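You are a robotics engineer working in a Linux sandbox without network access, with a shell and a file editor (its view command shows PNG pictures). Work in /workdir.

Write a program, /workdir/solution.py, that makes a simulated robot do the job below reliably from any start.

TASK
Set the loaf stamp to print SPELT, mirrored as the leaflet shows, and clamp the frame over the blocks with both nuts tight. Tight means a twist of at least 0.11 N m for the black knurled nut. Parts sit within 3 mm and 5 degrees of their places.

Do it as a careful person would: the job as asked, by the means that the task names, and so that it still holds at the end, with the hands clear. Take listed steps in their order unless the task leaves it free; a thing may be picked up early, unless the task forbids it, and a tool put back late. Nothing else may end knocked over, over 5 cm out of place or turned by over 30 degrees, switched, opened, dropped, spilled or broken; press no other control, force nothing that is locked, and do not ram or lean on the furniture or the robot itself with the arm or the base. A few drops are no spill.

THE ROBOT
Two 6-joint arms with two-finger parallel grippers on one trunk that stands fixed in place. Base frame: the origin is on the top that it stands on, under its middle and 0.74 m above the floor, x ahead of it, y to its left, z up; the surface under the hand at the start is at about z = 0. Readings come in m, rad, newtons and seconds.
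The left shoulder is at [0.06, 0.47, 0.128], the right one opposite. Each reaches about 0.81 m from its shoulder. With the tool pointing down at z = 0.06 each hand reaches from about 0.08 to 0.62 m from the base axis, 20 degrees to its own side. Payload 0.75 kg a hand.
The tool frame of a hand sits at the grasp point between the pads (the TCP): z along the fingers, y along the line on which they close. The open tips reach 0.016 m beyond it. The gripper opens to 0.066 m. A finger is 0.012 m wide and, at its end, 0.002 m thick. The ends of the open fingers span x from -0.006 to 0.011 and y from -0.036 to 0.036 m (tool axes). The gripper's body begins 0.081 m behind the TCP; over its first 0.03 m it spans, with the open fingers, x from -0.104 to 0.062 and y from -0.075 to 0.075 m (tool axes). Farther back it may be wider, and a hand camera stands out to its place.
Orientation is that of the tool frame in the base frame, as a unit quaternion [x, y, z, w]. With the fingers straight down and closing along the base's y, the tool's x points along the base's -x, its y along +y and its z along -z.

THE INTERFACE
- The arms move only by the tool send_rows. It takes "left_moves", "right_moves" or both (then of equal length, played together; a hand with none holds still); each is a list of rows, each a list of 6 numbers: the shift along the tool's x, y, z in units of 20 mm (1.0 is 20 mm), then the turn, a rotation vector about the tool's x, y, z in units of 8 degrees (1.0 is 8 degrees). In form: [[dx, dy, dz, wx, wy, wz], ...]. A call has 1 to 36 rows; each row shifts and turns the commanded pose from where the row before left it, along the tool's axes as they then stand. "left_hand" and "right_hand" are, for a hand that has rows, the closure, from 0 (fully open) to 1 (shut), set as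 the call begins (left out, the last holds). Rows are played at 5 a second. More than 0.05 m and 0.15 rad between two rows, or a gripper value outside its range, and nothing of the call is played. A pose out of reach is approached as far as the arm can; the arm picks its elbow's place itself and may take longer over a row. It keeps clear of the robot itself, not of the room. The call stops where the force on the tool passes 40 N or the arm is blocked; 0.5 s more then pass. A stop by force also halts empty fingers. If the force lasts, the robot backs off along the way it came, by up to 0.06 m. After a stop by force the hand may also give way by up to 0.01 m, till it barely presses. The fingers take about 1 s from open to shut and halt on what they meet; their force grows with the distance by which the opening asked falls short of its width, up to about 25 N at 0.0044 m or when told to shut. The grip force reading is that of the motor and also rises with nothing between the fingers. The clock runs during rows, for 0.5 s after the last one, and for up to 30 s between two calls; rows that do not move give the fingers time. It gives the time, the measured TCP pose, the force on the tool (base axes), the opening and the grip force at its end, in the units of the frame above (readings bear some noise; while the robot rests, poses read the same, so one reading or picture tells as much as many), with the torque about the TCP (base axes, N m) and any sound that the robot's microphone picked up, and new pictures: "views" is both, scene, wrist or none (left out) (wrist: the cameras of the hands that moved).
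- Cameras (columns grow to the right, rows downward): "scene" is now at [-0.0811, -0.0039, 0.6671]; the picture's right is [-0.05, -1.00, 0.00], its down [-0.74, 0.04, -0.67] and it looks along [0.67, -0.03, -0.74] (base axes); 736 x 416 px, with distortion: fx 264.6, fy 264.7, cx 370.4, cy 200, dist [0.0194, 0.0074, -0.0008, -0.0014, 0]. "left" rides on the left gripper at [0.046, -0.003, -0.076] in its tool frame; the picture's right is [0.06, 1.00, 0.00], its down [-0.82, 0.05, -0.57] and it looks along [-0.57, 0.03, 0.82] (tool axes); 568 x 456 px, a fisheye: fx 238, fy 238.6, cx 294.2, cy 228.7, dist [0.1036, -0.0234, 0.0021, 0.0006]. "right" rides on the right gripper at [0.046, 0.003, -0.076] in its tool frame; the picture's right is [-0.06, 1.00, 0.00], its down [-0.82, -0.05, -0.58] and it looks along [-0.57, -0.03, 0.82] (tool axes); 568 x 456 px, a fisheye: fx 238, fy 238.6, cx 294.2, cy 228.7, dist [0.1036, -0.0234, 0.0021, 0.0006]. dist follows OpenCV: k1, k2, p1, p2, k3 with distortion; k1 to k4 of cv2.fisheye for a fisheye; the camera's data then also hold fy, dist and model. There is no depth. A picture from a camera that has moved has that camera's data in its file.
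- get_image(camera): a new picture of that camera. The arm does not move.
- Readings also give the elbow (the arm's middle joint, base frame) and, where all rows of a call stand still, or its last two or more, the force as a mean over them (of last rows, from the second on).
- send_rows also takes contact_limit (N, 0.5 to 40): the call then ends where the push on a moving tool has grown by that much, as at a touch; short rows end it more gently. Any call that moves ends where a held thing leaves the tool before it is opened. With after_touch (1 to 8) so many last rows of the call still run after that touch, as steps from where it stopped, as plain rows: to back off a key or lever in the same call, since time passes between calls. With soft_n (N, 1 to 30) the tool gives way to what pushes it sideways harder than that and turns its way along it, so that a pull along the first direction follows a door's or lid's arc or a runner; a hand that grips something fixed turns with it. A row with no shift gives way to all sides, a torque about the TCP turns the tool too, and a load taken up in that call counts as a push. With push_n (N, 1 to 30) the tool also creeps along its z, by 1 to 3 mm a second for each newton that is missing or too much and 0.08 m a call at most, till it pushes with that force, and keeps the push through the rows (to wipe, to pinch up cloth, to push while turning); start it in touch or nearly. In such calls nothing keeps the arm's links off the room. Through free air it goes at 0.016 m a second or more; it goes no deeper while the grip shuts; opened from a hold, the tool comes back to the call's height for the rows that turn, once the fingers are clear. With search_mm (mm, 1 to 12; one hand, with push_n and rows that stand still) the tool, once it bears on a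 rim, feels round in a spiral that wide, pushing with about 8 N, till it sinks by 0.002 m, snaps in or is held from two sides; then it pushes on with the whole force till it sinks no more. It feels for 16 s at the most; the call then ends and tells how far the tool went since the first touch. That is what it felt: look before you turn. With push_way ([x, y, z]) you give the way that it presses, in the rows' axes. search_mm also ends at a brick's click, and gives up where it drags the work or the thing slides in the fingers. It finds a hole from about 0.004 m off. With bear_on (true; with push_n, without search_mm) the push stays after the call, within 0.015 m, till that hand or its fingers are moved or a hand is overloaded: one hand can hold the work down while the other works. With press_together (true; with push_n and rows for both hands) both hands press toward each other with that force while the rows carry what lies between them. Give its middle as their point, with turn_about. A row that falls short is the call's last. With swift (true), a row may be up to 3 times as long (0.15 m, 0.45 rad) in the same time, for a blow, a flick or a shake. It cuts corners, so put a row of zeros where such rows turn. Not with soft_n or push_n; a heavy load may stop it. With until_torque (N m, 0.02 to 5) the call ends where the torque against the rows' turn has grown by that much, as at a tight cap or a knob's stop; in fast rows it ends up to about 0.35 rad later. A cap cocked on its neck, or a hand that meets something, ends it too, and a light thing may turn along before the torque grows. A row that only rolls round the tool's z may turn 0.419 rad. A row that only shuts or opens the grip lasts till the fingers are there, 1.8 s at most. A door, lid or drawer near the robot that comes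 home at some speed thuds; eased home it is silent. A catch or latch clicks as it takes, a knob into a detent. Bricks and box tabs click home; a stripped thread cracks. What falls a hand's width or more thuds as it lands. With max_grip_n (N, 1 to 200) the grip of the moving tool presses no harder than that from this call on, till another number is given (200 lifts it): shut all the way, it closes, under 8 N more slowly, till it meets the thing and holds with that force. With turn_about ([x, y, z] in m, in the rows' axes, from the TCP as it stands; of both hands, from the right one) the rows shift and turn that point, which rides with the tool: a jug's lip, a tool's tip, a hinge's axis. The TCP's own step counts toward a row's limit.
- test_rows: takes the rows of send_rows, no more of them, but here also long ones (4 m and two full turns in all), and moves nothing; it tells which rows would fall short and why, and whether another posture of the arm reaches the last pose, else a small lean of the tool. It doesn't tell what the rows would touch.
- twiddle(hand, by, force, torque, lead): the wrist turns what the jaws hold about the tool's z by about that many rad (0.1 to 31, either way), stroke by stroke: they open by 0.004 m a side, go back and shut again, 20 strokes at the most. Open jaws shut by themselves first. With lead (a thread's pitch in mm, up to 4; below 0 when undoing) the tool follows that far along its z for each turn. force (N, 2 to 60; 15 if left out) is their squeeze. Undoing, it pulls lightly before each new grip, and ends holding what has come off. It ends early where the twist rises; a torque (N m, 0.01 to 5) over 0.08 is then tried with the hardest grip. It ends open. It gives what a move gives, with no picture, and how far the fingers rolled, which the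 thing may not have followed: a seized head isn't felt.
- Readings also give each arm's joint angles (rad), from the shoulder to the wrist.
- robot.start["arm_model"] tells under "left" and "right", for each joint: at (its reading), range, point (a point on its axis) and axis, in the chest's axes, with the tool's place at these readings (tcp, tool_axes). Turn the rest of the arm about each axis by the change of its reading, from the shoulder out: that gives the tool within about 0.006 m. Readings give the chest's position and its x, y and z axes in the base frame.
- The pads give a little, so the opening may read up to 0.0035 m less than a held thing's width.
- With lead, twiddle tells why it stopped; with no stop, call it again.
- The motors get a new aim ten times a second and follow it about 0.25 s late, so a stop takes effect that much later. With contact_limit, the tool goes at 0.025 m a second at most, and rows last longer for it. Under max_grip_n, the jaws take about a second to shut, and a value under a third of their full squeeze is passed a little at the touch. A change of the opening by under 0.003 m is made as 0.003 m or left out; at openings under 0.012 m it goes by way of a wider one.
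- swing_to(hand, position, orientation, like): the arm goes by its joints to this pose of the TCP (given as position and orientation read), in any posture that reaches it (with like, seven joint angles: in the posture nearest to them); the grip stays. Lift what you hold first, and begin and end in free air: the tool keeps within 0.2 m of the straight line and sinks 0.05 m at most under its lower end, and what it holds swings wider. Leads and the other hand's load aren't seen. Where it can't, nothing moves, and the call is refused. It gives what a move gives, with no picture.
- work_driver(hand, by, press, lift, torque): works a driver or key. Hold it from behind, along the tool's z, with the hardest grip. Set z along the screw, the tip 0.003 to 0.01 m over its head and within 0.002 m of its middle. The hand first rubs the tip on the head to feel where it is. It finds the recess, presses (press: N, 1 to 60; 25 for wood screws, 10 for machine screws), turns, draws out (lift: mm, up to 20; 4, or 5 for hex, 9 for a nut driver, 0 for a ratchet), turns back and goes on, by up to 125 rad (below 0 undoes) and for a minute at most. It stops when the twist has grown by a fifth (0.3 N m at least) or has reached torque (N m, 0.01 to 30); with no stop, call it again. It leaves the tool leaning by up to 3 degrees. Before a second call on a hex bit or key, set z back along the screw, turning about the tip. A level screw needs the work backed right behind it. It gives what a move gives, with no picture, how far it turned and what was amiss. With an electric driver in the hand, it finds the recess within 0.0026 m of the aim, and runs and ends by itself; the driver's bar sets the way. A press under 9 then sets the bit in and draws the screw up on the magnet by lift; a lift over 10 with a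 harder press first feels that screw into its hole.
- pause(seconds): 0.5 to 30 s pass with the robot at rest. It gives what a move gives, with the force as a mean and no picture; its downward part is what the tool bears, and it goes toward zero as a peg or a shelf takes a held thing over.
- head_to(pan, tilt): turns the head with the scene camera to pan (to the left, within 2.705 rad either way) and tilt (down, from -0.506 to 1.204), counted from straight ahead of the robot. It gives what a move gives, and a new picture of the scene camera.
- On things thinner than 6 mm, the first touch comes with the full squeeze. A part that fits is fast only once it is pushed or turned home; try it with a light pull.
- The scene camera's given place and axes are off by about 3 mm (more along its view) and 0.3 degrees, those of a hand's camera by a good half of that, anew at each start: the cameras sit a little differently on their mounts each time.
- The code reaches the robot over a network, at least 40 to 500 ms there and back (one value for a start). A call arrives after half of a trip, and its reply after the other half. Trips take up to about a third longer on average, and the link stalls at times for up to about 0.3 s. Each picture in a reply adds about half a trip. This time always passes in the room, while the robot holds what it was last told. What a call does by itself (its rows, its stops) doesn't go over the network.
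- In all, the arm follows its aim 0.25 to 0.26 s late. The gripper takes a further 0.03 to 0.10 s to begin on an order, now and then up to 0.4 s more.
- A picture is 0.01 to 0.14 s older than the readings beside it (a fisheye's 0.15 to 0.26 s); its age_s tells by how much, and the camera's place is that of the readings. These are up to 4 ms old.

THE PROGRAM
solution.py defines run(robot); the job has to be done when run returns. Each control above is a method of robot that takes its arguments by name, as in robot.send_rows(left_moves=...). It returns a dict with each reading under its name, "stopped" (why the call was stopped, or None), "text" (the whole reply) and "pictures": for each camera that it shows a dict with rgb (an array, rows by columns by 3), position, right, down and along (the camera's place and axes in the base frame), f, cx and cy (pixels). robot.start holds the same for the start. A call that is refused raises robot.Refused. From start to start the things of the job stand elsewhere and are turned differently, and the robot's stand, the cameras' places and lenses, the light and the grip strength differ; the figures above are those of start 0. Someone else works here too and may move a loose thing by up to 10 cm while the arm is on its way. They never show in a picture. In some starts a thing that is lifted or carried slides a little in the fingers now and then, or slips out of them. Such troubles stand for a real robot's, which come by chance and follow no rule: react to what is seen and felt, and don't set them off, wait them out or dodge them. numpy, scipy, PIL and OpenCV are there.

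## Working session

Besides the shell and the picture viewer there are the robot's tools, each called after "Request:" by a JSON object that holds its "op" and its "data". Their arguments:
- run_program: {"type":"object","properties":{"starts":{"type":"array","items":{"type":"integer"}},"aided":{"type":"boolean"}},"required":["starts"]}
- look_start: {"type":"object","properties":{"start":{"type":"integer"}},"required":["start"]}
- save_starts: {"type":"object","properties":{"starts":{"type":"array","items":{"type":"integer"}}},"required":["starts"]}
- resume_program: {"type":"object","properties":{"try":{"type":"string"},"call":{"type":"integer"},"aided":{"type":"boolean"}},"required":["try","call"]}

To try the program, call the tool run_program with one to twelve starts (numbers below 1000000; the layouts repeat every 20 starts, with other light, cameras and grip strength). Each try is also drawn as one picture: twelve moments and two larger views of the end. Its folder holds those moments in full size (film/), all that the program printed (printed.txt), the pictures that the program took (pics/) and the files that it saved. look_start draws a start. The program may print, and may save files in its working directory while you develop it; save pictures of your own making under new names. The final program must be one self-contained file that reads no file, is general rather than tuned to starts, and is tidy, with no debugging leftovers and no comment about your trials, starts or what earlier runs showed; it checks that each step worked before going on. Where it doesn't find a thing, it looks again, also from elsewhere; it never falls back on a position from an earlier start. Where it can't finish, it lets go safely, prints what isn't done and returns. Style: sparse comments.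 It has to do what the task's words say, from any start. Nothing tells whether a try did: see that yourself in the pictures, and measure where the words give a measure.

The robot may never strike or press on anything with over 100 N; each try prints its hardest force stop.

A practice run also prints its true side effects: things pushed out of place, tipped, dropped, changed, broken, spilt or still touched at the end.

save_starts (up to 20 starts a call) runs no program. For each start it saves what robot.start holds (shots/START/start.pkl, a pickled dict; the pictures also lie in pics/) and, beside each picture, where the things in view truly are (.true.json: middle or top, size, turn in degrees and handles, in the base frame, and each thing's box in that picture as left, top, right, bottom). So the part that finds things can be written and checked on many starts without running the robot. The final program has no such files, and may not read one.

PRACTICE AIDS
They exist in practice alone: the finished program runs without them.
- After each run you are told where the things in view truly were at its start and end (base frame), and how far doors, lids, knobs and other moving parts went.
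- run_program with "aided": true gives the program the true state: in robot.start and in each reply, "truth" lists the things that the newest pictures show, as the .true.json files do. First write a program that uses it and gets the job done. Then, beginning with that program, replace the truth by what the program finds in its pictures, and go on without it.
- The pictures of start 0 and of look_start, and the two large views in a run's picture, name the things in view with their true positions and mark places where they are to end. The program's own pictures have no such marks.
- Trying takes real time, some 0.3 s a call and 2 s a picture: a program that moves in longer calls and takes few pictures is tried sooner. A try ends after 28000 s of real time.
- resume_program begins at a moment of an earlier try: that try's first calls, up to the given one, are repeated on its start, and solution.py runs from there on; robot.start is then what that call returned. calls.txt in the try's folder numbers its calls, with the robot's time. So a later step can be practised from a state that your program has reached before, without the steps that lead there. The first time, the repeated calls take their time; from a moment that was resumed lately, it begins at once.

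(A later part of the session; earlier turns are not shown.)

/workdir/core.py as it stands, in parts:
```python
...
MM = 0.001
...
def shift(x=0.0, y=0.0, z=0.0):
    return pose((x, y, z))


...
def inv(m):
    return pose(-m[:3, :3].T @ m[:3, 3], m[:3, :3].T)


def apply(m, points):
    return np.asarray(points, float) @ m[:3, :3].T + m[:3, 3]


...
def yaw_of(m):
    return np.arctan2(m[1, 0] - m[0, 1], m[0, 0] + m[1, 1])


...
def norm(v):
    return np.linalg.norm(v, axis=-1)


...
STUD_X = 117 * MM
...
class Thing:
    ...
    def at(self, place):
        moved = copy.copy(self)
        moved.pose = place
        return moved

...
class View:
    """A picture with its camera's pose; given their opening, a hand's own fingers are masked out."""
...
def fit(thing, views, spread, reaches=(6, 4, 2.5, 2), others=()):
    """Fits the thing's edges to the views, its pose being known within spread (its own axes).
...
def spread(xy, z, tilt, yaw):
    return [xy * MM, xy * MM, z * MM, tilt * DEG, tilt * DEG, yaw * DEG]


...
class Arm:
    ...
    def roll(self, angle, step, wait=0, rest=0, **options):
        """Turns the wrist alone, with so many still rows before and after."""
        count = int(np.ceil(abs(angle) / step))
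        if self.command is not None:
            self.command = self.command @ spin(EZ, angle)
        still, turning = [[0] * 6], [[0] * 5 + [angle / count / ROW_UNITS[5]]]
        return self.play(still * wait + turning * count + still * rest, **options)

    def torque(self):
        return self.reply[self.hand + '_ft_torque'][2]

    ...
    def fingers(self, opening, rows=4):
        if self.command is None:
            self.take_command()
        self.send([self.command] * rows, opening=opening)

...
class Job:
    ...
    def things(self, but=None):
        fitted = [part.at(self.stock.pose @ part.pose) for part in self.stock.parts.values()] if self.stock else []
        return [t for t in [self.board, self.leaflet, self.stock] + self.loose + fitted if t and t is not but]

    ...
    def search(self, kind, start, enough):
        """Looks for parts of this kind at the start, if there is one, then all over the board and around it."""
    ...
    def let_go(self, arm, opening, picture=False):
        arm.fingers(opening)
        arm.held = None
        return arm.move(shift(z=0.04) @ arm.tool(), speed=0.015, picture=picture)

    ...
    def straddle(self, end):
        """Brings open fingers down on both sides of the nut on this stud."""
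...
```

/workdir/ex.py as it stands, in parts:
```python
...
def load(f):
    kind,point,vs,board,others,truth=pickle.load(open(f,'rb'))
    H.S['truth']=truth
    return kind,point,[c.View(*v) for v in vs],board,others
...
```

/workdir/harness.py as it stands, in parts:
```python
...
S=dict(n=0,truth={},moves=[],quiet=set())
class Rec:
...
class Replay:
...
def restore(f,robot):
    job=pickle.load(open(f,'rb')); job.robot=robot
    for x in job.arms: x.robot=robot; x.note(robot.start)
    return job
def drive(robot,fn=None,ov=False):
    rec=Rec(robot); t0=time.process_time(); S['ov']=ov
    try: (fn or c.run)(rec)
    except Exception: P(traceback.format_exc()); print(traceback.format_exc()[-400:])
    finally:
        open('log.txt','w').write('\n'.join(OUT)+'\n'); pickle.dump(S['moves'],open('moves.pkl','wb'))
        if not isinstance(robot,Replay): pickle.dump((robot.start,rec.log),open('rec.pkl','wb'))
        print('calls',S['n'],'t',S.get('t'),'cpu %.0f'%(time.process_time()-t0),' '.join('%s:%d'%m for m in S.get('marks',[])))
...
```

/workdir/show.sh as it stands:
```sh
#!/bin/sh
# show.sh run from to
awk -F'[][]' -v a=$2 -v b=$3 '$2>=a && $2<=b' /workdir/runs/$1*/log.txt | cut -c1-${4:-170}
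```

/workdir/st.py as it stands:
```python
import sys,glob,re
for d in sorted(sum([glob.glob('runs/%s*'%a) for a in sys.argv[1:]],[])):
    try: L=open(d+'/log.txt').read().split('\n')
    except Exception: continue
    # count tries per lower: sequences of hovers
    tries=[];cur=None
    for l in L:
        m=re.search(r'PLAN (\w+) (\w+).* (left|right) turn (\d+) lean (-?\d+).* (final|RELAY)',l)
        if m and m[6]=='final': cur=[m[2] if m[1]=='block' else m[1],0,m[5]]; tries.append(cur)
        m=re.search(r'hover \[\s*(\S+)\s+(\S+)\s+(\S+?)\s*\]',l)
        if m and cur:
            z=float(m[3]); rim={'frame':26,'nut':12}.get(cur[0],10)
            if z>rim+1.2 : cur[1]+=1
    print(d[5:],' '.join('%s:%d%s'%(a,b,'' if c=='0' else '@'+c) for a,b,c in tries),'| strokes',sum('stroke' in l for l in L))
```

```bash
cd /workdir && python3 - <<'EOF'
import pickle,glob,numpy as np
st,log=pickle.load(open('runs/028_start8/rec.pkl','rb'))
seen=set()
for t in st['truth']:
    print(t)
EOF
cat src/d_spot.py
```

```text
{'name': 'walnut stamp stock', 'centre': [0.365, 0.12, 0.038], 'size': [0.28, 0.09, 0.052], 'yaw': -90.0, 'tilt': 0, 'foot_top_z': [0.012, 0.064]}
{'name': 'letter-p block', 'centre': [0.322, 0.296, 0.031], 'size': [0.024, 0.038, 0.038], 'yaw': 78.0, 'tilt': 0, 'foot_top_z': [0.012, 0.05]}
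{'name': 'wheat-ear block', 'centre': [0.511, 0.344, 0.031], 'size': [0.024, 0.038, 0.038], 'yaw': -21.0, 'tilt': 0, 'foot_top_z': [0.012, 0.05]}
{'name': 'letter-t block', 'centre': [0.448, 0.303, 0.03], 'size': [0.024, 0.038, 0.037], 'yaw': 118.0, 'tilt': 0, 'foot_top_z': [0.012, 0.049]}
{'name': 'letter-l block', 'centre': [0.31, -0.08, 0.03], 'size': [0.024, 0.038, 0.037], 'yaw': -88.0, 'tilt': 0, 'foot_top_z': [0.012, 0.049]}
{'name': 'wheat-ear block', 'centre': [0.322, -0.234, 0.031], 'size': [0.024, 0.038, 0.038], 'yaw': 132.0, 'tilt': 0, 'foot_top_z': [0.012, 0.05]}
{'name': 'letter-s block', 'centre': [0.492, -0.194, 0.031], 'size': [0.024, 0.038, 0.038], 'yaw': 44.0, 'tilt': 0, 'foot_top_z': [0.012, 0.05]}
{'name': 'letter-e block', 'centre': [0.382, 0.442, 0.03], 'size': [0.024, 0.038, 0.037], 'yaw': -114.0, 'tilt': 0, 'foot_top_z': [0.012, 0.049]}
{'name': 'keeper frame', 'centre': [0.478, 0.129, 0.016], 'size': [0.266, 0.054, 0.008], 'yaw': 84.0, 'tilt': 0, 'foot_top_z': [0.012, 0.02]}
{'name': 'black knurled nut', 'centre': [0.497, -0.089, 0.019], 'size': [0.027, 0.027, 0.013], 'yaw': -176.0, 'tilt': 0, 'foot_top_z': [0.012, 0.025]}
{'name': 'black knurled nut', 'centre': [0.402, -0.226, 0.019], 'size': [0.027, 0.027, 0.013], 'yaw': 73.0, 'tilt': 0, 'foot_top_z': [0.012, 0.025]}
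{'name': 'letter-y block', 'centre': [0.39, -0.08, 0.031], 'size': [0.024, 0.038, 0.038], 'yaw': -94.0, 'tilt': 0, 'foot_top_z': [0.012, 0.05]}
{'name': 'loaf stamp board', 'centre': [0.37, 0.12, 0.006], 'size': [0.84, 0.34, 0.012], 'yaw': -90.0, 'tilt': 0, 'foot_top_z': [0.0, 0.012]}
{'name': 'letter-o block', 'centre': [0.31, 0.385, 0.031], 'size': [0.024, 0.038, 0.037], 'yaw': -93.0, 'tilt': 0, 'foot_top_z': [0.012, 0.049]}
{'name': 'loaf stamp leaflet', 'centre': [0.646, -0.108, 0.133], 'size': [0.42, 0.193, 0.265], 'yaw': -90.0, 'tilt': 0, 'foot_top_z': [0.0, 0.265]}

def within(xy, x, y):
    return (np.abs(xy[..., 0]) < x) & (np.abs(xy[..., 1]) < y)


def outline_contrasts(kind, xy):
    """Pairs of where the thing is and where, right beside that, it is not."""
    if kind == 'board':
        body = within(xy, 0.42, 0.17)
        return [(body & ~within(xy, 0.4, 0.15), within(xy, 0.44, 0.19) & ~body)]
    if kind == 'stock':
        body = within(xy, 0.141, 0.054)
        return [(body & ~within(xy, 0.12, 0.035), within(xy, 0.155, 0.066) & ~body)]
    body = within(xy - [0, 0.03, 0], 0.215, 0.02)
    return [(body, within(xy - [0, 0.022, 0], 0.24, 0.028) & ~body)]


def spot_outline(view, kind, middle, extent, turns):
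    """The likeliest level place of a large thing within extent of middle, and its contrast there."""
    size, res = {'board': (0.5, 4 * MM), 'leaflet': (0.26, 3 * MM), 'stock': (0.17, 2 * MM)}[kind]
    n = round(size / res)
    xs, ys = (m + res * np.arange(-n - round(e / res), n + round(e / res) + 1) for m, e in zip(middle, extent))
    rgb, seen = view.colours(grid(xs, ys, middle[2] - (kind == 'stock') * STOCK_HEIGHT / 2))
    red, green, blue = np.moveaxis(np.log(rgb + 10), -1, 0)
    feature = {'board': blue, 'stock': red - 1.3 * green, 'leaflet': blue - red}[kind]
    feature = np.where(seen, feature, np.median(feature[seen])).astype(np.float32)
    cells, best = grid(*[res * np.arange(-n, n + 1)] * 2), (-np.inf, None)
    for turn in turns:
        scores = np.min([cv2.matchTemplate(feature, np.float32(a / a.sum() - b / b.sum()), cv2.TM_CCORR)
                         for a, b in outline_contrasts(kind, apply(spin(EZ, -turn), cells))], 0)
        _, score, _, (i, j) = cv2.minMaxLoc(scores)
        if score > best[0]:
            best = score, pose((xs[i + n], ys[j + n], middle[2]), EZ * turn)
    return Thing(kind, best[1]), best[0]


def triangle_contrast(view, stock):
    """Above zero where the white triangle lies on the side that the stock's pose says."""
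    spots = grid(np.linspace(-2, 2, 3) * MM, np.array([-40, -38, -36, 36, 38, 40]) * MM)
    rgb, seen = view.colours(apply(stock.pose, spots))
    return np.log((rgb[:3, :, 2].mean() + 5) / (rgb[3:, :, 2].mean() + 5)) if seen.all() else 0.0


def disc(radius):
    return cv2.getStructuringElement(cv2.MORPH_ELLIPSE, (2 * radius + 1,) * 2)


def ground_picture(view, z, reach=0.2):
    """The picture laid flat on a level at 1 mm a cell: the cells' places, colours, and which are seen."""
    cells = grid(*[c + np.arange(-reach, reach, MM) for c in view.camera[:2, 3]], z)
    rgb, seen = view.colours(cells)
    return cells, rgb, seen & (unit(view.camera[:3, 3] - cells)[..., 2] > 0.55)


def peaks(score, least, apart):
    at = np.argwhere((score > least) & (score >= cv2.dilate(score, disc(apart))))
    return sorted(at, key=lambda p: -score[tuple(p)])


def ink_of(glyph, xy):
    return np.clip(0.5 - stroke_distance(glyph, xy) / (1.5 * MM), 0, 1)


def centred(rows):
    return unit(rows - rows.mean(-1, keepdims=True))


GLYPH_MASK = disc(14) > 0
GLYPH_GUESSES = [(g, a * DEG) for g in GLYPHS for a in range(0, 360, 10)]
GLYPH_INKS = centred(np.float32([ink_of(g, apply(spin(EZ, -a), grid(*[np.arange(-14, 15) * MM] * 2)[GLYPH_MASK]))
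                                 for g, a in GLYPH_GUESSES]))


def likeness(view, block):
    """How well the top of the block shows its glyph, up to 1."""
    cells = grid(np.arange(-9.5, 10) * MM, np.arange(-12.5, 13) * MM, GLYPH_Z)
    rgb, seen = view.colours(apply(block.pose, cells))
    if seen.mean() < 0.8:
        return 0.0
    return -centred(rgb[seen, 0]) @ centred(ink_of(block.glyph, cells[seen]))


def spot_blocks(view, foot):
    """Blocks that show their glyph and stand at about this height, each with its likeness."""
    cells, rgb, seen = ground_picture(view, foot + GLYPH_Z)
    ink = 1 - (rgb[..., 0] + 3) / (cv2.morphologyEx(rgb[..., 0], cv2.MORPH_CLOSE, disc(5)) + 3)
    inside = cv2.erode(np.pad(seen[12:-12, 12:-12], 12).astype(np.uint8), disc(11))
    found = []
    for row, column in peaks(cv2.GaussianBlur(ink * (ink > 0.3) * seen, (0, 0), 6) * inside, 0.06, 10)[:30]:
        patches = np.lib.stride_tricks.sliding_window_view(ink[row - 22:row + 23, column - 22:column + 23], (29, 29))
        scores = centred(patches[:, :, GLYPH_MASK]) @ GLYPH_INKS.T
        best, tried = (0, None), []
        for k in np.argsort(-scores.max((0, 1)))[:12]:
            glyph, turn = GLYPH_GUESSES[k]
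            if scores[..., k].max() < 0.55 or len(tried) == 2 or glyph in tried:
                continue
            tried.append(glyph)
            i, j = np.unravel_index(scores[..., k].argmax(), scores.shape[:2])
            block = Thing('block', pose(cells[row + i - 8, column + j - 8] - EZ * GLYPH_Z, EZ * turn), glyph)
            block, share, _ = fit(block, [view], spread(3, 2, 0.01, 8), (3, 2))
            best = max(best, (likeness(view, block) * (share > 0.5), block), key=lambda b: b[0])
        if best[0] > 0.72:
            found.append(best)
    return found


def shows_end(view, frame):
    """Whether the edges of one of the frame's ends are where its pose says."""
    found = view.find_edges(frame, 2)
    found = found[(np.abs(found[:, 0]) > 0.132) | (np.abs(found[:, 0]) > 0.097) & (np.abs(found[:, 1]) < 0.015)]
    error = ((found[:, 3:5] - view.project(apply(frame.pose, found[:, :3]))) * found[:, 5:7]).sum(1) if len(found) else 0
    return len(found) > 5 and np.mean(found[:, 8] * (np.abs(error) < 1)) > 0.45


def spot_nuts(view, foot):
    """Nuts that lie at about this height, each with the share of its outline that shows."""
    cells, rgb, seen = ground_picture(view, foot + NUT_TOP / 2)
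    red = np.log(rgb[..., 0] + 5)
    body, beside = np.pad(disc(10), 12), disc(22) - np.pad(disc(17), 5)
    inside = cv2.erode(np.pad(seen[8:-8, 8:-8], 8).astype(np.uint8), disc(14))
    contrast = cv2.filter2D(red, -1, np.float32(beside / beside.sum() - body / body.sum()))
    found = []
    for row, column in peaks(contrast * inside, 0.7, 15)[:6]:
        nut = Thing('nut', pose(cells[row, column] - EZ * NUT_TOP / 2))
        nut, share, _ = fit(nut, [view], spread(4, 0.1, 0.01, 0.01), (5, 3, 3))
        if share > 0.45 and is_black(view, nut):
            found.append((share, nut))
    return found


def is_black(view, nut):
    rgb, seen = view.colours(apply(nut.pose, ring(8 * MM, NUT_TOP, 24)[0]))
    if seen.mean() < 0.3:
        return False
    red, green, _ = np.percentile(rgb[seen], 70, 0)
    return red < 1.35 * green + 3 and red < 0.5 * np.percentile(view.rgb[view.free > 0, 0], 80)
```

```bash
cd /workdir && cat src/d_stray.py; cat ed.py
```

```text
def colour_votes(view, kind, board):
    """From -1 to 1 for each pixel, whether it has this kind's colour; the board's colour is the yardstick."""
    rgb, seen = view.colours(apply(board.pose, grid(np.arange(-0.4, 0.41, 0.01), np.arange(-0.16, 0.17, 0.01))))
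    rgb = rgb[seen] if seen.any() else view.rgb[view.free > 0]
    light = np.median(rgb[rgb[:, 1] >= np.median(rgb[:, 1])], 0)
    red, green, blue = np.moveaxis(np.log((cv2.GaussianBlur(view.rgb, (0, 0), 0.7) + 4) / (light + 4)), -1, 0)
    if kind == 'block':
        yellow, shade = (green - blue - 1.06 * (red - green) - 0.042) / 0.025, np.clip(-1.25 - 2.5 * red, 0, 2)
        yellow -= cv2.medianBlur(np.uint8(np.clip(yellow + 1.2, 0, 2) * 100), 121) / 100  # shadows are yellowish too
        votes = np.clip(yellow, 0, np.clip(2 - shade, 0, 1)) + np.clip(yellow + 6 * shade, -1, 0)
        votes = cv2.morphologyEx(cv2.medianBlur(np.float32(votes), 5), cv2.MORPH_CLOSE, disc(3))
    elif kind == 'frame':
        votes = np.clip((blue - red - 0.2 * np.maximum(red, -0.4) - 0.07) / 0.08, -1, 1)
    else:
        votes = np.clip(np.minimum((-1.0 - red) / 0.2, (blue - red) / 0.1 + 0.5), -1, 1)
    return np.float32(votes) * view.free


def stray_spots(view, kind, board, others):
    """Places, each with its strength, that have this kind's colour and that none of the other things explains."""
    cells, _, seen = ground_picture(view, BOARD_TOP)
    seen &= cv2.erode(view.unhidden(cells, others).astype(np.uint8), disc(3)) > 0
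    seen &= within(apply(inv(board.pose), cells), 0.47, 0.27)
    mask = np.uint8(seen & (sample(colour_votes(view, kind, board), view.project(cells)) > 0.3))
    mask = cv2.morphologyEx(mask, cv2.MORPH_OPEN, disc(3 if kind == 'frame' else 5))
    size, least = {'block': (12, 0.35), 'nut': (8, 0.4), 'frame': (45, 0.08)}[kind]
    strength, eye = cv2.GaussianBlur(np.float32(mask), (0, 0), size), view.camera[:3, 3]
    return [(strength[tuple(p)], eye + (cells[tuple(p)] - eye) * (eye[2] - 0.03) / (eye[2] - BOARD_TOP))
            for p in peaks(strength, least, size)[:3]]


def vote_space(views, kind, board, others, cells):
    """For each cell in space, how well the views agree that it lies within a thing of this kind."""
    def spread_out(coarse):
        return coarse.repeat(2, 0).repeat(2, 1).repeat(2, 2)

    votes, coarse = np.zeros(cells.shape[:-1], np.float32), cells[::2, ::2, ::2]
    for view in views:
        vote = sample(colour_votes(view, kind, board), view.project(cells).reshape(len(cells), -1, 2))
        votes += np.minimum(vote.reshape(votes.shape), spread_out(view.unhidden(coarse, others)) * 1.0) / len(views)
    for other in [board] + others:
        near = spread_out(other.distance(coarse)) < 4 * MM
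        votes[near] = np.where(other.distance(cells[near]) < -3 * MM, -1, votes[near])
    return votes


def likely_poses(kind, votes, corner, res, rng):
    """Poses at which the part fills the voted space, found by climbing from many, the best first."""
    inner, outer = hull_points(kind), hull_points(kind, 5 * MM)
    points = np.vstack([inner, outer]) - MIDDLES[kind]
    weights = np.r_[np.full(len(inner), 1 / len(inner)), np.full(len(outer), -(1 if kind == 'frame' else 0.5) / len(outer))]
    size, count = np.ptp(points, axis=0) / 2, 3200
    scale = np.r_[np.sqrt(size / size.min()), 1 / norm(size * (1 - np.eye(3)))]
    chance = gaussian_filter(np.maximum(votes, 0) ** 3, 0.25 * norm(size) / res).ravel().astype(float) ** 2 + 1e-30
    at = np.c_[np.unravel_index(rng.choice(chance.size, count, p=chance / chance.sum()), votes.shape)] * res
    turns = rng.normal(size=(count, 4))
    if kind == 'frame':
        turns[:, :2] *= rng.choice([0, 0, 0.05, 0.2], (count, 1))
        at[::3, 2] = BOARD_TOP + FRAME_TOP / 2 - corner[2]
    turns = Rotation.from_quat(turns)
    for stage, (blur, step) in enumerate(((1.8, 0.15 * norm(size)), (1.0, 0.06 * norm(size)), (0.6, 2 * MM), (0.5, MM))):
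        field, best = gaussian_filter(votes, blur), np.full(len(at), -np.inf)
        if stage == 2 and kind != 'frame':
            flips = Rotation.create_group('O')[np.arange(len(at)) % 24]
            at, turns = at[np.arange(len(at)) // 24], turns[np.arange(len(at)) // 24] * flips
        for length in np.r_[0, np.linspace(1, 0.3, 30)] * step:
            moves = rng.normal(size=(len(at), 6)) * length * scale * (rng.random((len(at), 6)) < 0.4)
            new_at, new_turns = at + turns.apply(moves[:, :3]), turns * Rotation.from_rotvec(moves[:, 3:])
            cells = (new_turns.as_matrix() @ points.T + new_at[..., None]) / res
            score = map_coordinates(field, cells.transpose(1, 0, 2), order=1, cval=-1) @ weights
            better = (score > best)[:, None]
            at, best = np.where(better, new_at, at), np.maximum(score, best)
            turns = Rotation.from_quat(np.where(better, new_turns.as_quat(), turns.as_quat()))
        keep = np.argsort(-best)[:max(len(at) // 2, 800)]
        at, turns, best = at[keep], turns[keep], best[keep]
    shapes = []
    for score, middle, turn in zip(best, at + corner, turns.as_matrix()):
        place = pose(middle, turn) @ shift(*-MIDDLES[kind])
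        shape = apply(place, inner)
        if len(shapes) < (14 if kind == 'frame' else 40) and all(norm(shape[:, None] - other).min(1).max() > 7 * MM for other in shapes):
            shapes.append(shape)
            yield score, place


def ink_on_top(views, block, others):
    """Near 1 where the ink that shows on the block lies on its top, near -1 where it lies on its sides."""
    (middle, half), top, total = BOXES['block'][0], 0, 0.2
    for view, normal in itertools.product(views, np.vstack([np.eye(3), -np.eye(3)])):
        face = np.roll(grid(*[np.linspace(-0.7, 0.7, 12)] * 2, normal.sum()), np.abs(normal).argmax() + 1, -1)
        face = apply(block.pose, middle + face * half + EZ * 2 * MM * normal[2] - EZ * 22 * MM * (normal[2] < 0))
        facing = unit(view.camera[:3, 3] - face[6, 6]) @ block.pose[:3, :3] @ normal
        if facing > 0.15:
            rgb, seen = view.colours(face)
            seen &= view.unhidden(face, others)
            ink = facing * np.mean(seen & (rgb[..., 0] < 0.5 * np.percentile(rgb[..., 0], 85)))
            top, total = top + ink * (1 if normal[2] > 0 else -1), total + ink
    return top / total


def fit_jointly(thing, views, others):
    """Fits a thing to views whose cameras may each be a little off; gives it with the share of its edges found."""
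    for reaches in ((7, 5), (5, 3), (3, 2)):
        thing = fit(thing, views, spread(2, 2, 6, 6), reaches, others)[0]
        seen, shares, counts = zip(*(fit(thing, [v], spread(1.5, 1.5, 0.01, 0.01), reaches, others) for v in views))
        offsets = np.array([thing.pose[:3, 3] - s.pose[:3, 3] for s in seen])
        views = [copy.copy(v) for v in views]
        for view, offset in zip(views, offsets - offsets.mean(0)):
            view.camera = shift(*offset) @ view.camera
    return thing, np.dot(shares, counts) / (sum(counts) + 1), views


def spot_stray(views, kind, point, board, others):
    """A part near the point that may lie any way up, or None."""
    reach, res = (0.2, 3 * MM) if kind == 'frame' else (0.066, 2 * MM)
    steps, corner = np.arange(2 * round(reach / res)) * res, np.r_[point[:2] - reach, -6 * MM]
    cells = corner + np.stack(np.meshgrid(steps, steps, np.arange(2 * round(0.066 / res)) * res, indexing='ij'), -1)
    others = [t for t in others if t.distance(point) < 2 * reach]
    votes, found = vote_space(views, kind, board, others, cells), []
    for seed in range(3):
        for score, place in likely_poses(kind, votes, corner, res, np.random.default_rng(seed)):
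            if score > 0.35:
                thing, share, aligned = fit_jointly(usual_way(Thing(kind, place)), views, others)
                ink = ink_on_top(aligned, thing, others) if kind == 'block' else 0
                share *= kind != 'frame' or any(shows_end(view, thing) for view in aligned)
                dbg('stray', views, thing, score, share, ink)  #dbg
                found.append((share + 0.5 * score + 0.2 * ink, share, thing, aligned))
        _, share, thing, aligned = max(found, key=lambda f: f[0], default=(0, 0, None, None))
        if share > 0.7 - 0.06 * seed:
            return with_glyph(thing, aligned) if kind == 'block' else usual_way(thing)
    return None


def with_glyph(block, views):
    """The block with its glyph, if that shows; a wanted block that lies is left unread till it has been stood up."""
    view = max(views, key=lambda v: unit(v.camera[:3, 3] - block.middle()) @ block.pose[:3, 2])
    guesses = [Thing('block', block.pose @ spin(EZ, turn), glyph) for glyph in GLYPHS for turn in (0, np.pi)]
    read = max((fit(g, [view], spread(1, 1, 1, 2), (3, 2))[0] for g in guesses), key=lambda g: likeness(view, g))
    wanted = any(read.glyph == glyph for _, glyph in SETTING)
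    return read if likeness(view, read) > 0.72 and (tilt_of(read.pose) < 50 * DEG or not wanted) else block


def usual_way(thing):
    """Turns the axes of a nut or frame, which its shape leaves open, so that z points upward."""
    if thing.kind == 'block':
        return thing
    x, _, z = thing.pose[:3, :3].T
    z = z * (1 if z[2] > 0 else -1)
    x = unit(np.cross(np.cross(EZ, z + 1e-9), z)) if thing.kind == 'nut' else x
    return thing.at(pose(thing.middle(), np.c_[x, np.cross(z, x), z]) @ shift(*-MIDDLES[thing.kind]))

def sub(name,*pairs):
    p='/workdir/src/'+name if not name.startswith('/') else name; s=open(p).read()
    for a,b in zip(pairs[::2],pairs[1::2]):
        if isinstance(a,tuple):
            i=s.index(a[0]); j=s.index(a[1],i) if a[1] else len(s); s=s[:i]+b+s[j:]
        else:
            assert s.count(a)==1,(s.count(a),a); s=s.replace(a,b)
    open(p,'w').write(s)
```

```bash
cd /workdir && ./show.sh 028_start4 107 153 130; ./show.sh 028_start4 186 344 120 | awk '!/stroke/ || NR%2==0'
```

```text
[107]   stock 0.79 504 [0.1 0.1 0.4][ 0.2 -0.4 -0. ] walnut sta d[3.7 1.  0.4] yaw -0.0 tilt 0.5/0
[107]   see block E 0.90 like 0.90 True letter-e b d[3.4 1.5 1.1] yaw 0.1 tilt 0.8/0
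[107]   SEATED 0 [-0.3 -0.2 -0. ][ 0.  -0.4  0.1]
[107] checkpoint 5
[107] PLAN block L at [ 328. -199.   12.] right turn 180 lean 0 cost 0.0 to [258.  -9.  12.] RELAY
[109]   see block L 0.84 like 0.94 True letter-l b d[ 1.7  1.9 -1. ] yaw 0.4 tilt 0.9/0
[112]   grip w 28.8 miss [-0.6 -0.  -0.1]
[116] PLAN block L at [258.  -9.  12.] left turn 0 lean 0 cost 0.0 to [369.  99.  34.] final
[118]   see block L 0.86 like 0.95 True letter-l b d[ 5.3 -0.3  0.8] yaw 0.2 tilt 0.0/0
[128]   grip w 28.8 miss [-0.   0.1 -0.1]
[129]   held 0.85 like 0.74 [ 0.3 -0.4 -1.1][0.3 1.1 0.2] letter-l b d[3.2 1.1 0.7] yaw 0.3 tilt 1.2/2
[129]   stock 0.93 376 [-0.1 -0.   0.2][ 0.1 -0.4  0.1] walnut sta d[3.5 1.1 0.2] yaw 0.1 tilt 0.4/0
[132]   held 0.84 like 0.75 [ 0.  -0.   0.1][-0.  -0.2 -0. ] letter-l b d[3.  1.2 0. ] yaw 0.1 tilt 0.8/1
[132]   stock 0.90 300 [0.9 0.5 0.4][ 0.5 -0.7 -0.1] walnut sta d[4.1 0.2 0.4] yaw 0.0 tilt 0.9/0
[137]   hover [-0.1 -0.1 13.8][-0.1  0.1  0. ] F [1.3, -1.7, -0.3]
[138]   hover [-0.1  0.1  8.4][ 0.2 -0.4 -0. ] F [1.2, -0.7, 13.4]
[140]   held 0.85 like 0.76 [-0.   0.  -0.2][0.2 0.3 0. ] letter-l b d[3.9 1.9 0.5] yaw 0.1 tilt 0.4/1
[140]   stock 0.86 346 [-0.9 -0.6  0.4][ 0.1 -0.4  0. ] walnut sta d[3.4 1.  0.4] yaw 0.0 tilt 0.4/0
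[141]   held 0.82 like 0.75 [0.1 0.  0. ][ 0.  -0.1  0.1] letter-l b d[3.1 1.1 0.5] yaw 0.0 tilt 0.6/0
[141]   stock 0.82 313 [ 0.4 -0.4  0.6][ 0.3 -0.5 -0. ] walnut sta d[3.1 0.6 0.6] yaw -0.0 tilt 0.6/0
[142]   hover [ 0.   0.4 12. ][ 0.1 -0.1 -0. ] F [-2.2, 2.7, -3.0]
[143]   hover [0.7 1.3 7.9][ 0.3 -0.4  0.1] F [0.8, -0.9, 13.5]
[145]   held 0.85 like 0.76 [-0.1  0.   0. ][0.1 0.  0. ] letter-l b d[3.1 1.4 0.2] yaw 0.1 tilt 0.3/1
[145]   stock 0.90 333 [-0.3  0.7  0.2][ 0.2 -0.3  0. ] walnut sta d[3.7 1.  0.2] yaw -0.0 tilt 0.4/0
[147]   held 0.85 like 0.76 [0. 0. 0.][ 0.  -0.1  0.1] letter-l b d[3.3 1.1 0.7] yaw 0.1 tilt 0.5/1
[147]   stock 0.92 286 [-0.8 -0.7  0.3][ 0.2 -0.3 -0. ] walnut sta d[3.  1.8 0.3] yaw -0.0 tilt 0.3/0
[150]   hover [ 1.6 -0.1 13.5][-0.  -0.1  0.1] F [1.1, -0.4, -1.8]
[151]   hover [ 0.6  0.3 -0.1][ 0.3 -0.1  0.1] F [-1.3, 1.4, 0.8]
[153]   stock 0.88 474 [0.7 0.6 0.2][ 0.4 -0.5  0. ] walnut sta d[3.5 1.1 0.3] yaw -0.0 tilt 0.6/0
[153]   see block L 0.94 like 0.93 True letter-l b d[3.3 1.3 1.1] yaw -0.3 tilt 1.7/0
[153]   SEATED -1 [ 0.3 -0.3  0.4][-0.2 -1.2 -0.3]
[153] checkpoint 4
[153] PLAN block T at [379. 370.  11.] left turn 0 lean 0 cost 0.0 to [368. 128.  34.] final
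[186]   stock 0.87 605 [1.2 0.2 0.1][-0.1 -0.4 -0. ] walnut sta d[3.7 0.6 0.1] yaw 0.0 tilt 0.4/0
[186]   see frame None 1.00  True keeper fra d[3.2 2.2 0.8] yaw -0.1 tilt 0.5/0
[186]   SEATED frame [-1.5  0.5  0.8][ 0.1 -0.2 -0.1]
[186] checkpoint 2
[186] PLAN nut None at [ 456. -227.   12.] right turn 90 lean 0 cost 0.0 to [369. -45.  52.] final
[188]   see nut None 0.82  True black knur d[ 1.1 -2.2 -0.5] yaw 10.0 tilt 0.0/0
[194]   grip w 25.2 miss [ 0.1 -0.5  0.6]
[195]   held 0.66  [-0.7  0.3 -0.3][0.5 0.1 0. ] black knur d[ 2.7 -1.7  1.8] yaw 11.0 tilt 0.4/0
[195]   stock 0.79 371 [ 1.2 -1.   2. ][-0.1  0.4  0.1] walnut sta d[2.6 0.7 2. ] yaw 0.2 tilt 0.4/0
[201]   hover [ 0.1  0.5 14.5][ 0.1 -0.1  0.1] F [4.7, 6.2, 1.6]
[202]   hover [ 1.1  2.2 11.2][ 0.7 -0.5  0.1] F [2.7, 2.8, 9.2]
[204]   held 0.66  [-0.  -0.1 -0.2][0.5 0.1 0. ] black knur d[ 2.9 -1.4  1.1] yaw 12.2 tilt 0.5/5
[204]   stock 0.87 265 [ 0.6  0.1 -0.5][-0.   0.4  0.1] walnut sta d[ 2.6  0.1 -0.5] yaw 0.3 tilt 0.4/0
[212]   hover [-0.4 -0.2 15.6][ 0.  -0.   0.3] F [-2.9, -3.4, -2.4]
[213]   hover [-0.2  0.5  8.8][ 0. -0. -0.] F [3.6, 5.0, 9.4]
[215]   held 0.71  [ 0.1  0.4 -0.2][0.5 0.2 0. ] black knur d[ 2.1 -0.7  0.1] yaw 12.3 tilt 0.5/5
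[215]   stock 0.84 455 [-0.4  0.3  0.1][0.1 0.4 0.1] walnut sta d[2.9 0.4 0.1] yaw 0.3 tilt 0.4/0
[220]   hover [ 0.  -1.7 14.9][ 0.  -0.1  0.2] F [2.7, 3.3, 0.0]
[221]   hover [-0.7  0.1  7.2][ 0.4 -0.   0. ] F [3.2, 3.4, 4.5]
[224]   stock 0.92 537 [ 0.6 -1.  -0.1][-0.1  0.3 -0.1] walnut sta d[ 1.9 -0.2 -0.1] yaw 0.2 tilt 0.3/0
[224]   stock 0.92 534 [ 0.  -0.  -0.1][-0.1  0.3 -0. ] walnut sta d[ 1.9 -0.2 -0.1] yaw 0.2 tilt 0.3/0
[224]   see nut None 0.47  False black knur d[ 2.4  2.  -6.2] yaw 48.2 tilt 0.3/0
[224]   SEATED ('nut', 1) None
[225]   stock 0.86 484 [-1.1  1.2 -0.2][ 0.1 -0.2 -0.2] walnut sta d[ 3.1  0.9 -0.2] yaw 0.0 tilt 0.2/0
[225]   see nut None 0.60  True black knur d[ 8.2  1.  -5.3] yaw 48.0 tilt 0.2/0
[225]   SEATED ('nut', 1) [5. 1. 0.][ 0. -0. -0.]
[226]   stock 0.91 686 [-0.5  0.3 -0.1][-0.1  0.1 -0. ] walnut sta d[ 2.2  0.3 -0.1] yaw 0.2 tilt 0.1/0
[226]   see nut None 1.00  True black knur d[ 3.1  0.2 -5.7] yaw 48.2 tilt 0.1/0
[226]   SEATED ('nut', 1) [0.5 0.9 0. ][-0. -0.  0.]
[237]   stroke [-1.   0.6 -0.5][ 0.2 -0.2 34.5] w 25.6 T 0.02 
[244]   stroke [-0.2  0.7  0.2][-0.  -0.1 34.6] w 25.2 T 0.0 
[250]   stroke [ 0.7  1.3 -0.5][-0.1  0.  34.6] w 25.6 T 0.03 
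[257]   stroke [-0.1  1.1  2. ][-0.2  0.2 35. ] w 25.6 T 0.06 
[263]   stroke [-0.2  1.4  1.4][-0.1  0.2 34.9] w 25.2 T 0.03 
[270]   stroke [0.2 1.8 1.8][-0.1  0.2 34.7] w 25.8 T 0.01 
[284]   stroke [-0.2  0.7 -0.8][-0.1 -0.  34.5] w 25.6 T 0.04 
[288]   stroke [-0.3  0.6 -0.6][-0.  -0.2 35. ] w 25.2 T 0.06 
[293]   stroke [ 0.4  0.6 -0.5][ 0.  -0.1 34.9] w 25.8 T 0.01 
[300]   stroke [ 0.7  0.6 -1.3][-0.  0. 35.] w 25.2 T 0.06 
[305]   stroke [ 0.2  0.6 -1. ][ 0.1  0.  34.8] w 25.4 T 0.05 
[310]   stroke [-0.8 -0.4 -0.9][ 0.3 -0.3 34.8] w 25.8 T 0.04 
[314]   stroke [-0.   0.3 -0.1][ 0.1 -0.2 34.9] w 25.2 T 0.07 
[318]   stroke [ 0.1  0.8 -0.4][-0.  -0.  35.3] w 25.6 T 0.02 
[323]   stroke [ 0.1  0.8 -0.8][ 0.   0.  34.8] w 25.8 T 0.05 
[328]   stroke [-0.1  0.5 -0.6][ 0.1 -0.1  5.8] w 25.2 T -0.17 stopped in row 11 (right hand): the torque grew by the am
[336]   stroke [ 0.3 -0.1 -0.7][  0.4   0.  -31.4] w 25.2 T -0.13 stopped in row 7 (right hand): the torque grew by the 
[344]   stock 0.85 521 [0.1 1.3 0.1][ 0.  -0.1 -0.3] walnut sta d[3.2 1.7 0.1] yaw -0.1 tilt 0.1/0
[344]   NUTDOWN 0.92 [-0.7  0.5 -0.8][-0. -0. -0.] black knur d[3.5 1.5 0. ] yaw -70.1 tilt 0.1/0
[344] checkpoint 1
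[344] PLAN nut None at [ 398. -288.   12.] right turn 0 lean 0 cost 0.0 to [258.  -9.  12.] RELAY
```

```bash
cd /workdir && for d in runs/02[78]_*; do echo -n "$d: "; grep -E "stroke|NUTDOWN" $d/log.txt | python3 -c "
import sys,re
o=''
for l in sys.stdin:
    if 'NUTDOWN' in l: o+=' || '
    elif 'stopped' in l:
        m=re.search(r'\]\[([^\]]*)\] w \S+ T (\S+)',l); o+=' %.0f:%s'%(float(m[1].split()[2])+35,m[2])
    elif o and not o.endswith('|| '): o+=' free'
print(o)"; done
```

```text
runs/027_start11:  33:-0.17 5:-0.16 3:-0.18 3:-0.16 ||  56:-0.18 4:-0.21 3:-0.25 || 
runs/027_start13:  26:-0.12 5:-0.25 ||  46:-0.2 3:-0.21 3:-0.14 12:-0.24 || 
runs/027_start15:  44:-0.16 5:-0.2 5:-0.21 4:-0.16 ||  51:-0.16 5:-0.15 3:-0.23 || 
runs/028_start1:  41:-0.12 7:-0.19 4:-0.2 2:-0.33 ||  61:-0.25 4:-0.22 5:-0.2 5:-0.18 || 
runs/028_start12:  57:-0.2 5:-0.19 3:-0.29 ||  37:-0.14 5:-0.21 4:-0.24 || 
runs/028_start14:  63:-0.19 2:-0.29 ||  41:-0.14 4:-0.15 4:-0.19 3:-0.23 || 
runs/028_start16:  48:-0.2 5:-0.21 6:-0.24 ||  59:-0.26 3:-0.29 || 
runs/028_start2:  46:-0.2 2:-0.26 ||  49:-0.14 4:-0.24 || 
runs/028_start3:  70:-0.04 3:-0.14 3:-0.19 2:-0.36 ||  49:-0.23 2:-0.2 2:-0.24 || 
runs/028_start4:  41:-0.17 4:-0.11 4:-0.13 8:-0.17 ||  54:-0.17 3:-0.15 2:-0.31 || 
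runs/028_start8:  47:-0.11 6:-0.15 3:-0.26 ||  61:-0.2 3:-0.26 || 
```

```bash
cd /workdir && ls runs/028_start4 runs/028_start4/ck | head -40; sed -n 343,346p runs/028_start4/calls.txt | cut -c1-150; cat > solution.py <<'EOF'
import sys
sys.path.insert(0,'/workdir')
import harness as H, core as c, numpy as np
def test(robot):
    job=H.restore('/workdir/runs/028_start4/ck/1.pkl',robot)
    arm,tool=job.straddle(1)
    arm.roll(-c.STROKE/2,0.4,wait=3,opening=c.NUT_OPENING)
    for k in range(3):
        arm.roll(0.03,0.03,rest=2); print('open',arm.torque())
    arm.fingers(0)
    for k in range(14):
        arm.roll(0.04,0.04,rest=2,views='wrist')
        y=[t['yaw'] for t in arm.reply['truth'] if 'nut' in t['name'] and t['centre'][2]>.04]
        print('%.1f'%(c.yaw_of(c.inv(tool)@arm.tool())/c.DEG),arm.torque(),y)
        if abs(arm.torque())>.42: break
    job.let_go(arm,c.NUT_OPENING)
def run(robot): H.drive(robot,test)
EOF
```

```text
runs/028_start4:
calls.txt
ck
ex
film
film.png
log.txt
moves.pkl
ov
pics
printed.txt
rec.pkl
solution.py

runs/028_start4/ck:
0.pkl
1.pkl
10.pkl
2.pkl
3.pkl
4.pkl
5.pkl
6.pkl
7.pkl
8.pkl
9.pkl
343 849.2 s send_rows
344 854.4 s send_rows
345 863.2 s send_rows
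346 865.1 s send_rows
```

Request:
{"op": "resume_program", "data": {"try": "028_start4", "call": 344, "aided": true}}

```text
start 4: the program ran to its end; ended at 892 s after 24 calls; force stops 0; side effects: none; picture: runs/029_start4/film.png
truly, at the start (base frame, m): walnut stamp stock middle [0.365, 0.07, 0.038], turned -90.0 degrees; letter-p block middle [0.31, 0.27, 0.031], turned -90.0 degrees; wheat-ear block middle [0.493, 0.353, 0.031], turned -4.0 degrees; letter-t block middle [0.377, 0.369, 0.03], turned -97.0 degrees; letter-l block middle [0.326, -0.201, 0.03], turned 178.0 degrees; wheat-ear block middle [0.308, -0.258, 0.031], turned 105.0 degrees; letter-s block middle [0.418, -0.177, 0.031], turned -67.0 degrees; letter-e block middle [0.381, 0.249, 0.03], turned -78.0 degrees; keeper frame middle [0.485, 0.04, 0.016], turned -90.0 degrees; black knurled nut middle [0.395, -0.288, 0.019], turned -7.0 degrees; black knurled nut middle [0.454, -0.227, 0.019], turned 170.0 degrees; letter-y block middle [0.39, -0.13, 0.031], turned -94.0 degrees; loaf stamp board middle [0.37, 0.07, 0.006], turned -90.0 degrees; letter-o block middle [0.31, 0.335, 0.031], turned -93.0 degrees; loaf stamp leaflet middle [0.647, -0.153, 0.133], turned -90.0 degrees
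truly, at the end (base frame, m): walnut stamp stock middle [0.364, 0.068, 0.038], turned -91.0 degrees; letter-p block middle [0.363, 0.04, 0.053], turned -91.0 degrees; wheat-ear block middle [0.365, 0.152, 0.053], turned -91.0 degrees; letter-t block middle [0.365, 0.124, 0.052], turned -91.0 degrees; letter-l block middle [0.364, 0.096, 0.052], turned -91.0 degrees; wheat-ear block middle [0.363, -0.015, 0.053], turned -91.0 degrees; letter-s block middle [0.363, 0.012, 0.053], turned -91.0 degrees; letter-e block middle [0.364, 0.068, 0.052], turned -91.0 degrees; keeper frame middle [0.364, 0.069, 0.048], turned -91.0 degrees; black knurled nut middle [0.395, -0.288, 0.019], turned -7.0 degrees; black knurled nut middle [0.362, -0.048, 0.058], turned 141.0 degrees; letter-y block middle [0.39, -0.13, 0.031], turned -94.0 degrees; loaf stamp board middle [0.37, 0.07, 0.006], turned -90.0 degrees; letter-o block middle [0.31, 0.335, 0.031], turned -93.0 degrees; loaf stamp leaflet middle [0.647, -0.153, 0.133], turned -90.0 degrees; dark trug handle middle [0.425, 0.69, 0.008], turned -90.0 degrees
open 0.04
open 0.06
open 0.03
-28.4 0.17 [160.0]
-26.0 0.19 [158.0]
-24.1 0.22 [156.0]
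-21.6 0.19 [155.0]
-19.7 0.25 [153.0]
-17.1 0.22 [151.0]
-15.3 0.28 [150.0]
-12.8 0.32 [149.0]
-10.8 0.33 [147.0]
-8.8 0.33 [146.0]
-6.5 0.38 [144.0]
-4.2 0.37 [143.0]
-2.1 0.44 [141.0]
calls 24 t 891.5 cpu 0
```

```bash
cd /workdir
cat > nb.py <<'EOF'
import sys,glob,os,pickle,copy
import numpy as np
import harness as H, core as c
rows=[]
def dbg(what,*a):
    if what=='held' and a[2].kind=='nut':
        job,view,h,t,share=a
        rows.append([H.S['n'],view.picture,view.camera,view.tool,h,copy.deepcopy(H.S['truth']),[x for x in job.things() if x.kind=='block'],None])
    if what=='stock' and rows and rows[-1][0]==H.S['n']: rows[-1][-1]=a[2].pose
c.dbg=dbg
r=H.Rec(H.Replay(os.path.abspath(sys.argv[1])+'/rec.pkl')); os.chdir('/workdir/replay')
try: c.run(r)
except SystemExit as e: print(e)
pickle.dump(rows,open('/tmp/nh_%s.pkl'%os.path.basename(sys.argv[1]),'wb'))
EOF
ls -d runs/027_* runs/028_* | OMP_NUM_THREADS=1 xargs -P2 -n1 python3 nb.py > /tmp/nb.out 2>&1
cat > nb2.py <<'EOF'
import glob,pickle,numpy as np, core as c
from core import MM
np.set_printoptions(precision=1,suppress=True,linewidth=200)
for f in sorted(glob.glob('/tmp/nh_*.pkl')):
  for n,pic,cam,tool,h,T,blocks,st in pickle.load(open(f,'rb')):
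    v=c.View(pic,cam,tool)
    ds=c.apply(st,c.EZ*(.026-c.STOCK_HEIGHT))-T['walnut stamp stock'][0]['centre']
    def err(t):
        m=c.apply(t.pose,c.EZ*.0065); x=min(T['black knurled nut'],key=lambda x:c.norm(x['centre']-m))
        return (m-x['centre']-ds)@tool[:3,:3]*[1,1,-1]*1e3
    o=''
    for sp,sl in ((c.spread(3,.2,1,.01),(0,)),(c.spread(.5,4,1,.01),(0,4,8)),(c.spread(1,3,1,.01),(0,4,8))):
        seen,share,_=max((c.fit(h.at(c.shift(z=-d*MM)@h.pose),[v],sp,(8,5,4,4),blocks) for d in sl),key=lambda f:f[1])
        o+=' | %s %.2f'%(err(seen),share)
    print(f[8:-4],n,err(h),o)
EOF
OMP_NUM_THREADS=1 python3 nb2.py
```

```text
027_start11 206 [-0.4  1.1 -0.6]  | [-0.2  1.1 -0.6] 0.80 | [-0.2  1.1 -0.7] 0.80 | [-0.2  1.1 -0.7] 0.80
027_start11 317 [ 1.6  1.3 -0.2]  | [ 0.5  1.5 -0.2] 0.67 | [0.8 1.4 0.3] 0.66 | [ 0.6  1.4 -0.1] 0.67
027_start13 168 [-0.3  0.2 -0.1]  | [-0.1  0.5 -0.2] 0.85 | [-0.7  0.5 -1.4] 0.86 | [-0.7  0.5 -1.5] 0.86
027_start13 285 [ 0.2 -0.8 -0.1]  | [ 0.4 -0.7 -0.1] 0.58 | [ 0.1 -0.7 -0.6] 0.58 | [-0.1 -0.7 -0.8] 0.59
027_start15 192 [-0.1  0.7 -0.7]  | [-0.4  0.9 -0.8] 0.86 | [-0.6  0.9 -1.3] 0.86 | [-0.8  0.9 -1.6] 0.85
027_start15 308 [ 0.4 -0.1  0.7]  | [ 0.5 -0.   0.6] 0.59 | [ 0.3 -0.   0.2] 0.60 | [0.3 0.  0.1] 0.60
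028_start1 174 [ 0.6 -0.9 -0.8]  | [ 0.2 -0.4 -0.9] 0.82 | [-0.  -0.5 -1.3] 0.82 | [-0.3 -0.5 -1.8] 0.82
028_start1 285 [ 1.8 -1.7 -1.4]  | [ 0.6 -1.6 -1.3] 0.68 | [ 1.5 -1.7 -0. ] 0.65 | [ 1.2 -1.7 -0.3] 0.67
028_start12 196 [-0.4 -2.8  1.4]  | [ 0.6 -2.4  1.3] 0.41 | [-1.1 -2.6 -1.2] 0.53 | [-1.6 -2.6 -2.1] 0.52
028_start12 295 [ 1.  -1.5  0.6]  | [-0.3 -1.1  0.5] 0.68 | [-0.1 -1.1  0.1] 0.67 | [-0.7 -1.  -1. ] 0.71
028_start14 186 [-0.8 -1.2  0.9]  | [-0.3 -1.   0.8] 0.58 | [-0.9 -1.  -0.2] 0.61 | [-1.2 -1.  -0.5] 0.61
028_start14 286 [ 0.7  1.2 -0.3]  | [ 0.8  1.4 -0.3] 0.70 | [ 0.6  1.3 -0.8] 0.70 | [ 0.6  1.4 -0.8] 0.70
028_start14 293 [1.  1.5 1.2]  | [1.1 1.5 1.2] 0.66 | [1.  1.5 1.1] 0.66 | [1.  1.5 1.1] 0.67
028_start16 183 [-0.5 -0.9  0.1]  | [-0.6 -0.5 -0. ] 0.71 | [-0.9 -0.5 -0.8] 0.70 | [-1.  -0.5 -0.8] 0.70
028_start16 191 [-0.  -1.2 -0.2]  | [ 0.1 -1.3 -0.3] 0.72 | [-0.2 -1.3 -0.8] 0.72 | [-0.5 -1.3 -1.3] 0.72
028_start16 196 [ 0.  -0.5 -0.1]  | [ 0.1 -0.4 -0.1] 0.68 | [ 0.  -0.4 -0.1] 0.68 | [-0.  -0.4 -0.2] 0.68
028_start16 207 [-0.3 -0.5  0.8]  | [-0.3 -0.5  0.8] 0.68 | [-0.5 -0.5  0.5] 0.70 | [-0.7 -0.5  0.1] 0.70
028_start16 316 [-0.2 -0.1  0.9]  | [-0.1  0.2  0.9] 0.52 | [-0.3  0.1  0.6] 0.53 | [-0.4  0.2  0.4] 0.53
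028_start2 156 [0.5 0.7 0.5]  | [-0.2  1.   0.3] 0.80 | [-0.6  0.9 -0.7] 0.84 | [-0.9  0.9 -1.1] 0.83
028_start2 291 [-1.8  0.6 -0.2]  | [-1.   0.6 -0.3] 0.57 | [-2.   0.5 -1.8] 0.62 | [-1.9  0.5 -1.7] 0.62
028_start3 170 [-1.1  0.8 -0.6]  | [-0.7  0.8 -0.7] 0.88 | [-1.1  0.8 -1.2] 0.88 | [-0.9  0.8 -1. ] 0.88
028_start3 286 [1.7 0.2 0.5]  | [1.1 0.1 0.4] 0.67 | [1.3 0.1 0.6] 0.67 | [0.9 0.1 0.1] 0.68
028_start4 195 [ 2.6 -0.8  0.1]  | [ 2.4 -0.2 -0.2] 0.66 | [ 1.2 -0.3 -2.3] 0.77 | [ 0.8 -0.2 -2.8] 0.82
028_start4 204 [ 1.3 -0.3  1.8]  | [ 1.4 -0.2  1.6] 0.66 | [ 0.4 -0.2 -0.1] 0.76 | [-0.2 -0.3 -0.9] 0.80
028_start4 215 [1.4 0.9 0.2]  | [ 1.1  0.8 -0.1] 0.71 | [ 0.3  0.8 -1.4] 0.79 | [-0.1  0.8 -2.2] 0.81
028_start4 365 [ 0.7  0.2 -2.1]  | [-0.4 -0.3 -2.1] 0.61 | [ 0.4 -0.3 -0.9] 0.61 | [ 0.1 -0.3 -1.4] 0.62
028_start8 147 [ 0.5 -0.6 -0.2]  | [ 0.8 -0.6 -0.2] 0.66 | [ 0.6 -0.6 -0.5] 0.67 | [ 0.5 -0.6 -0.7] 0.67
028_start8 154 [ 0.2  0.4 -0.2]  | [ 0.3  0.3 -0.2] 0.71 | [ 0.3  0.3 -0.1] 0.72 | [ 0.1  0.3 -0.4] 0.72
028_start8 162 [-0.1 -0.1 -0.1]  | [-0.1 -0.1 -0.1] 0.72 | [-0.  -0.1  0. ] 0.72 | [-0.  -0.1 -0. ] 0.72
028_start8 172 [-0.5  0.1  1.1]  | [-0.4  0.2  1.1] 0.68 | [-0.5  0.2  1. ] 0.68 | [-0.4  0.2  1.1] 0.68
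028_start8 296 [-0.3 -0.4 -0.3]  | [ 0.4 -0.6 -0.4] 0.61 | [-0.2 -0.7 -1.3] 0.61 | [-0.3 -0.7 -1.6] 0.61
```

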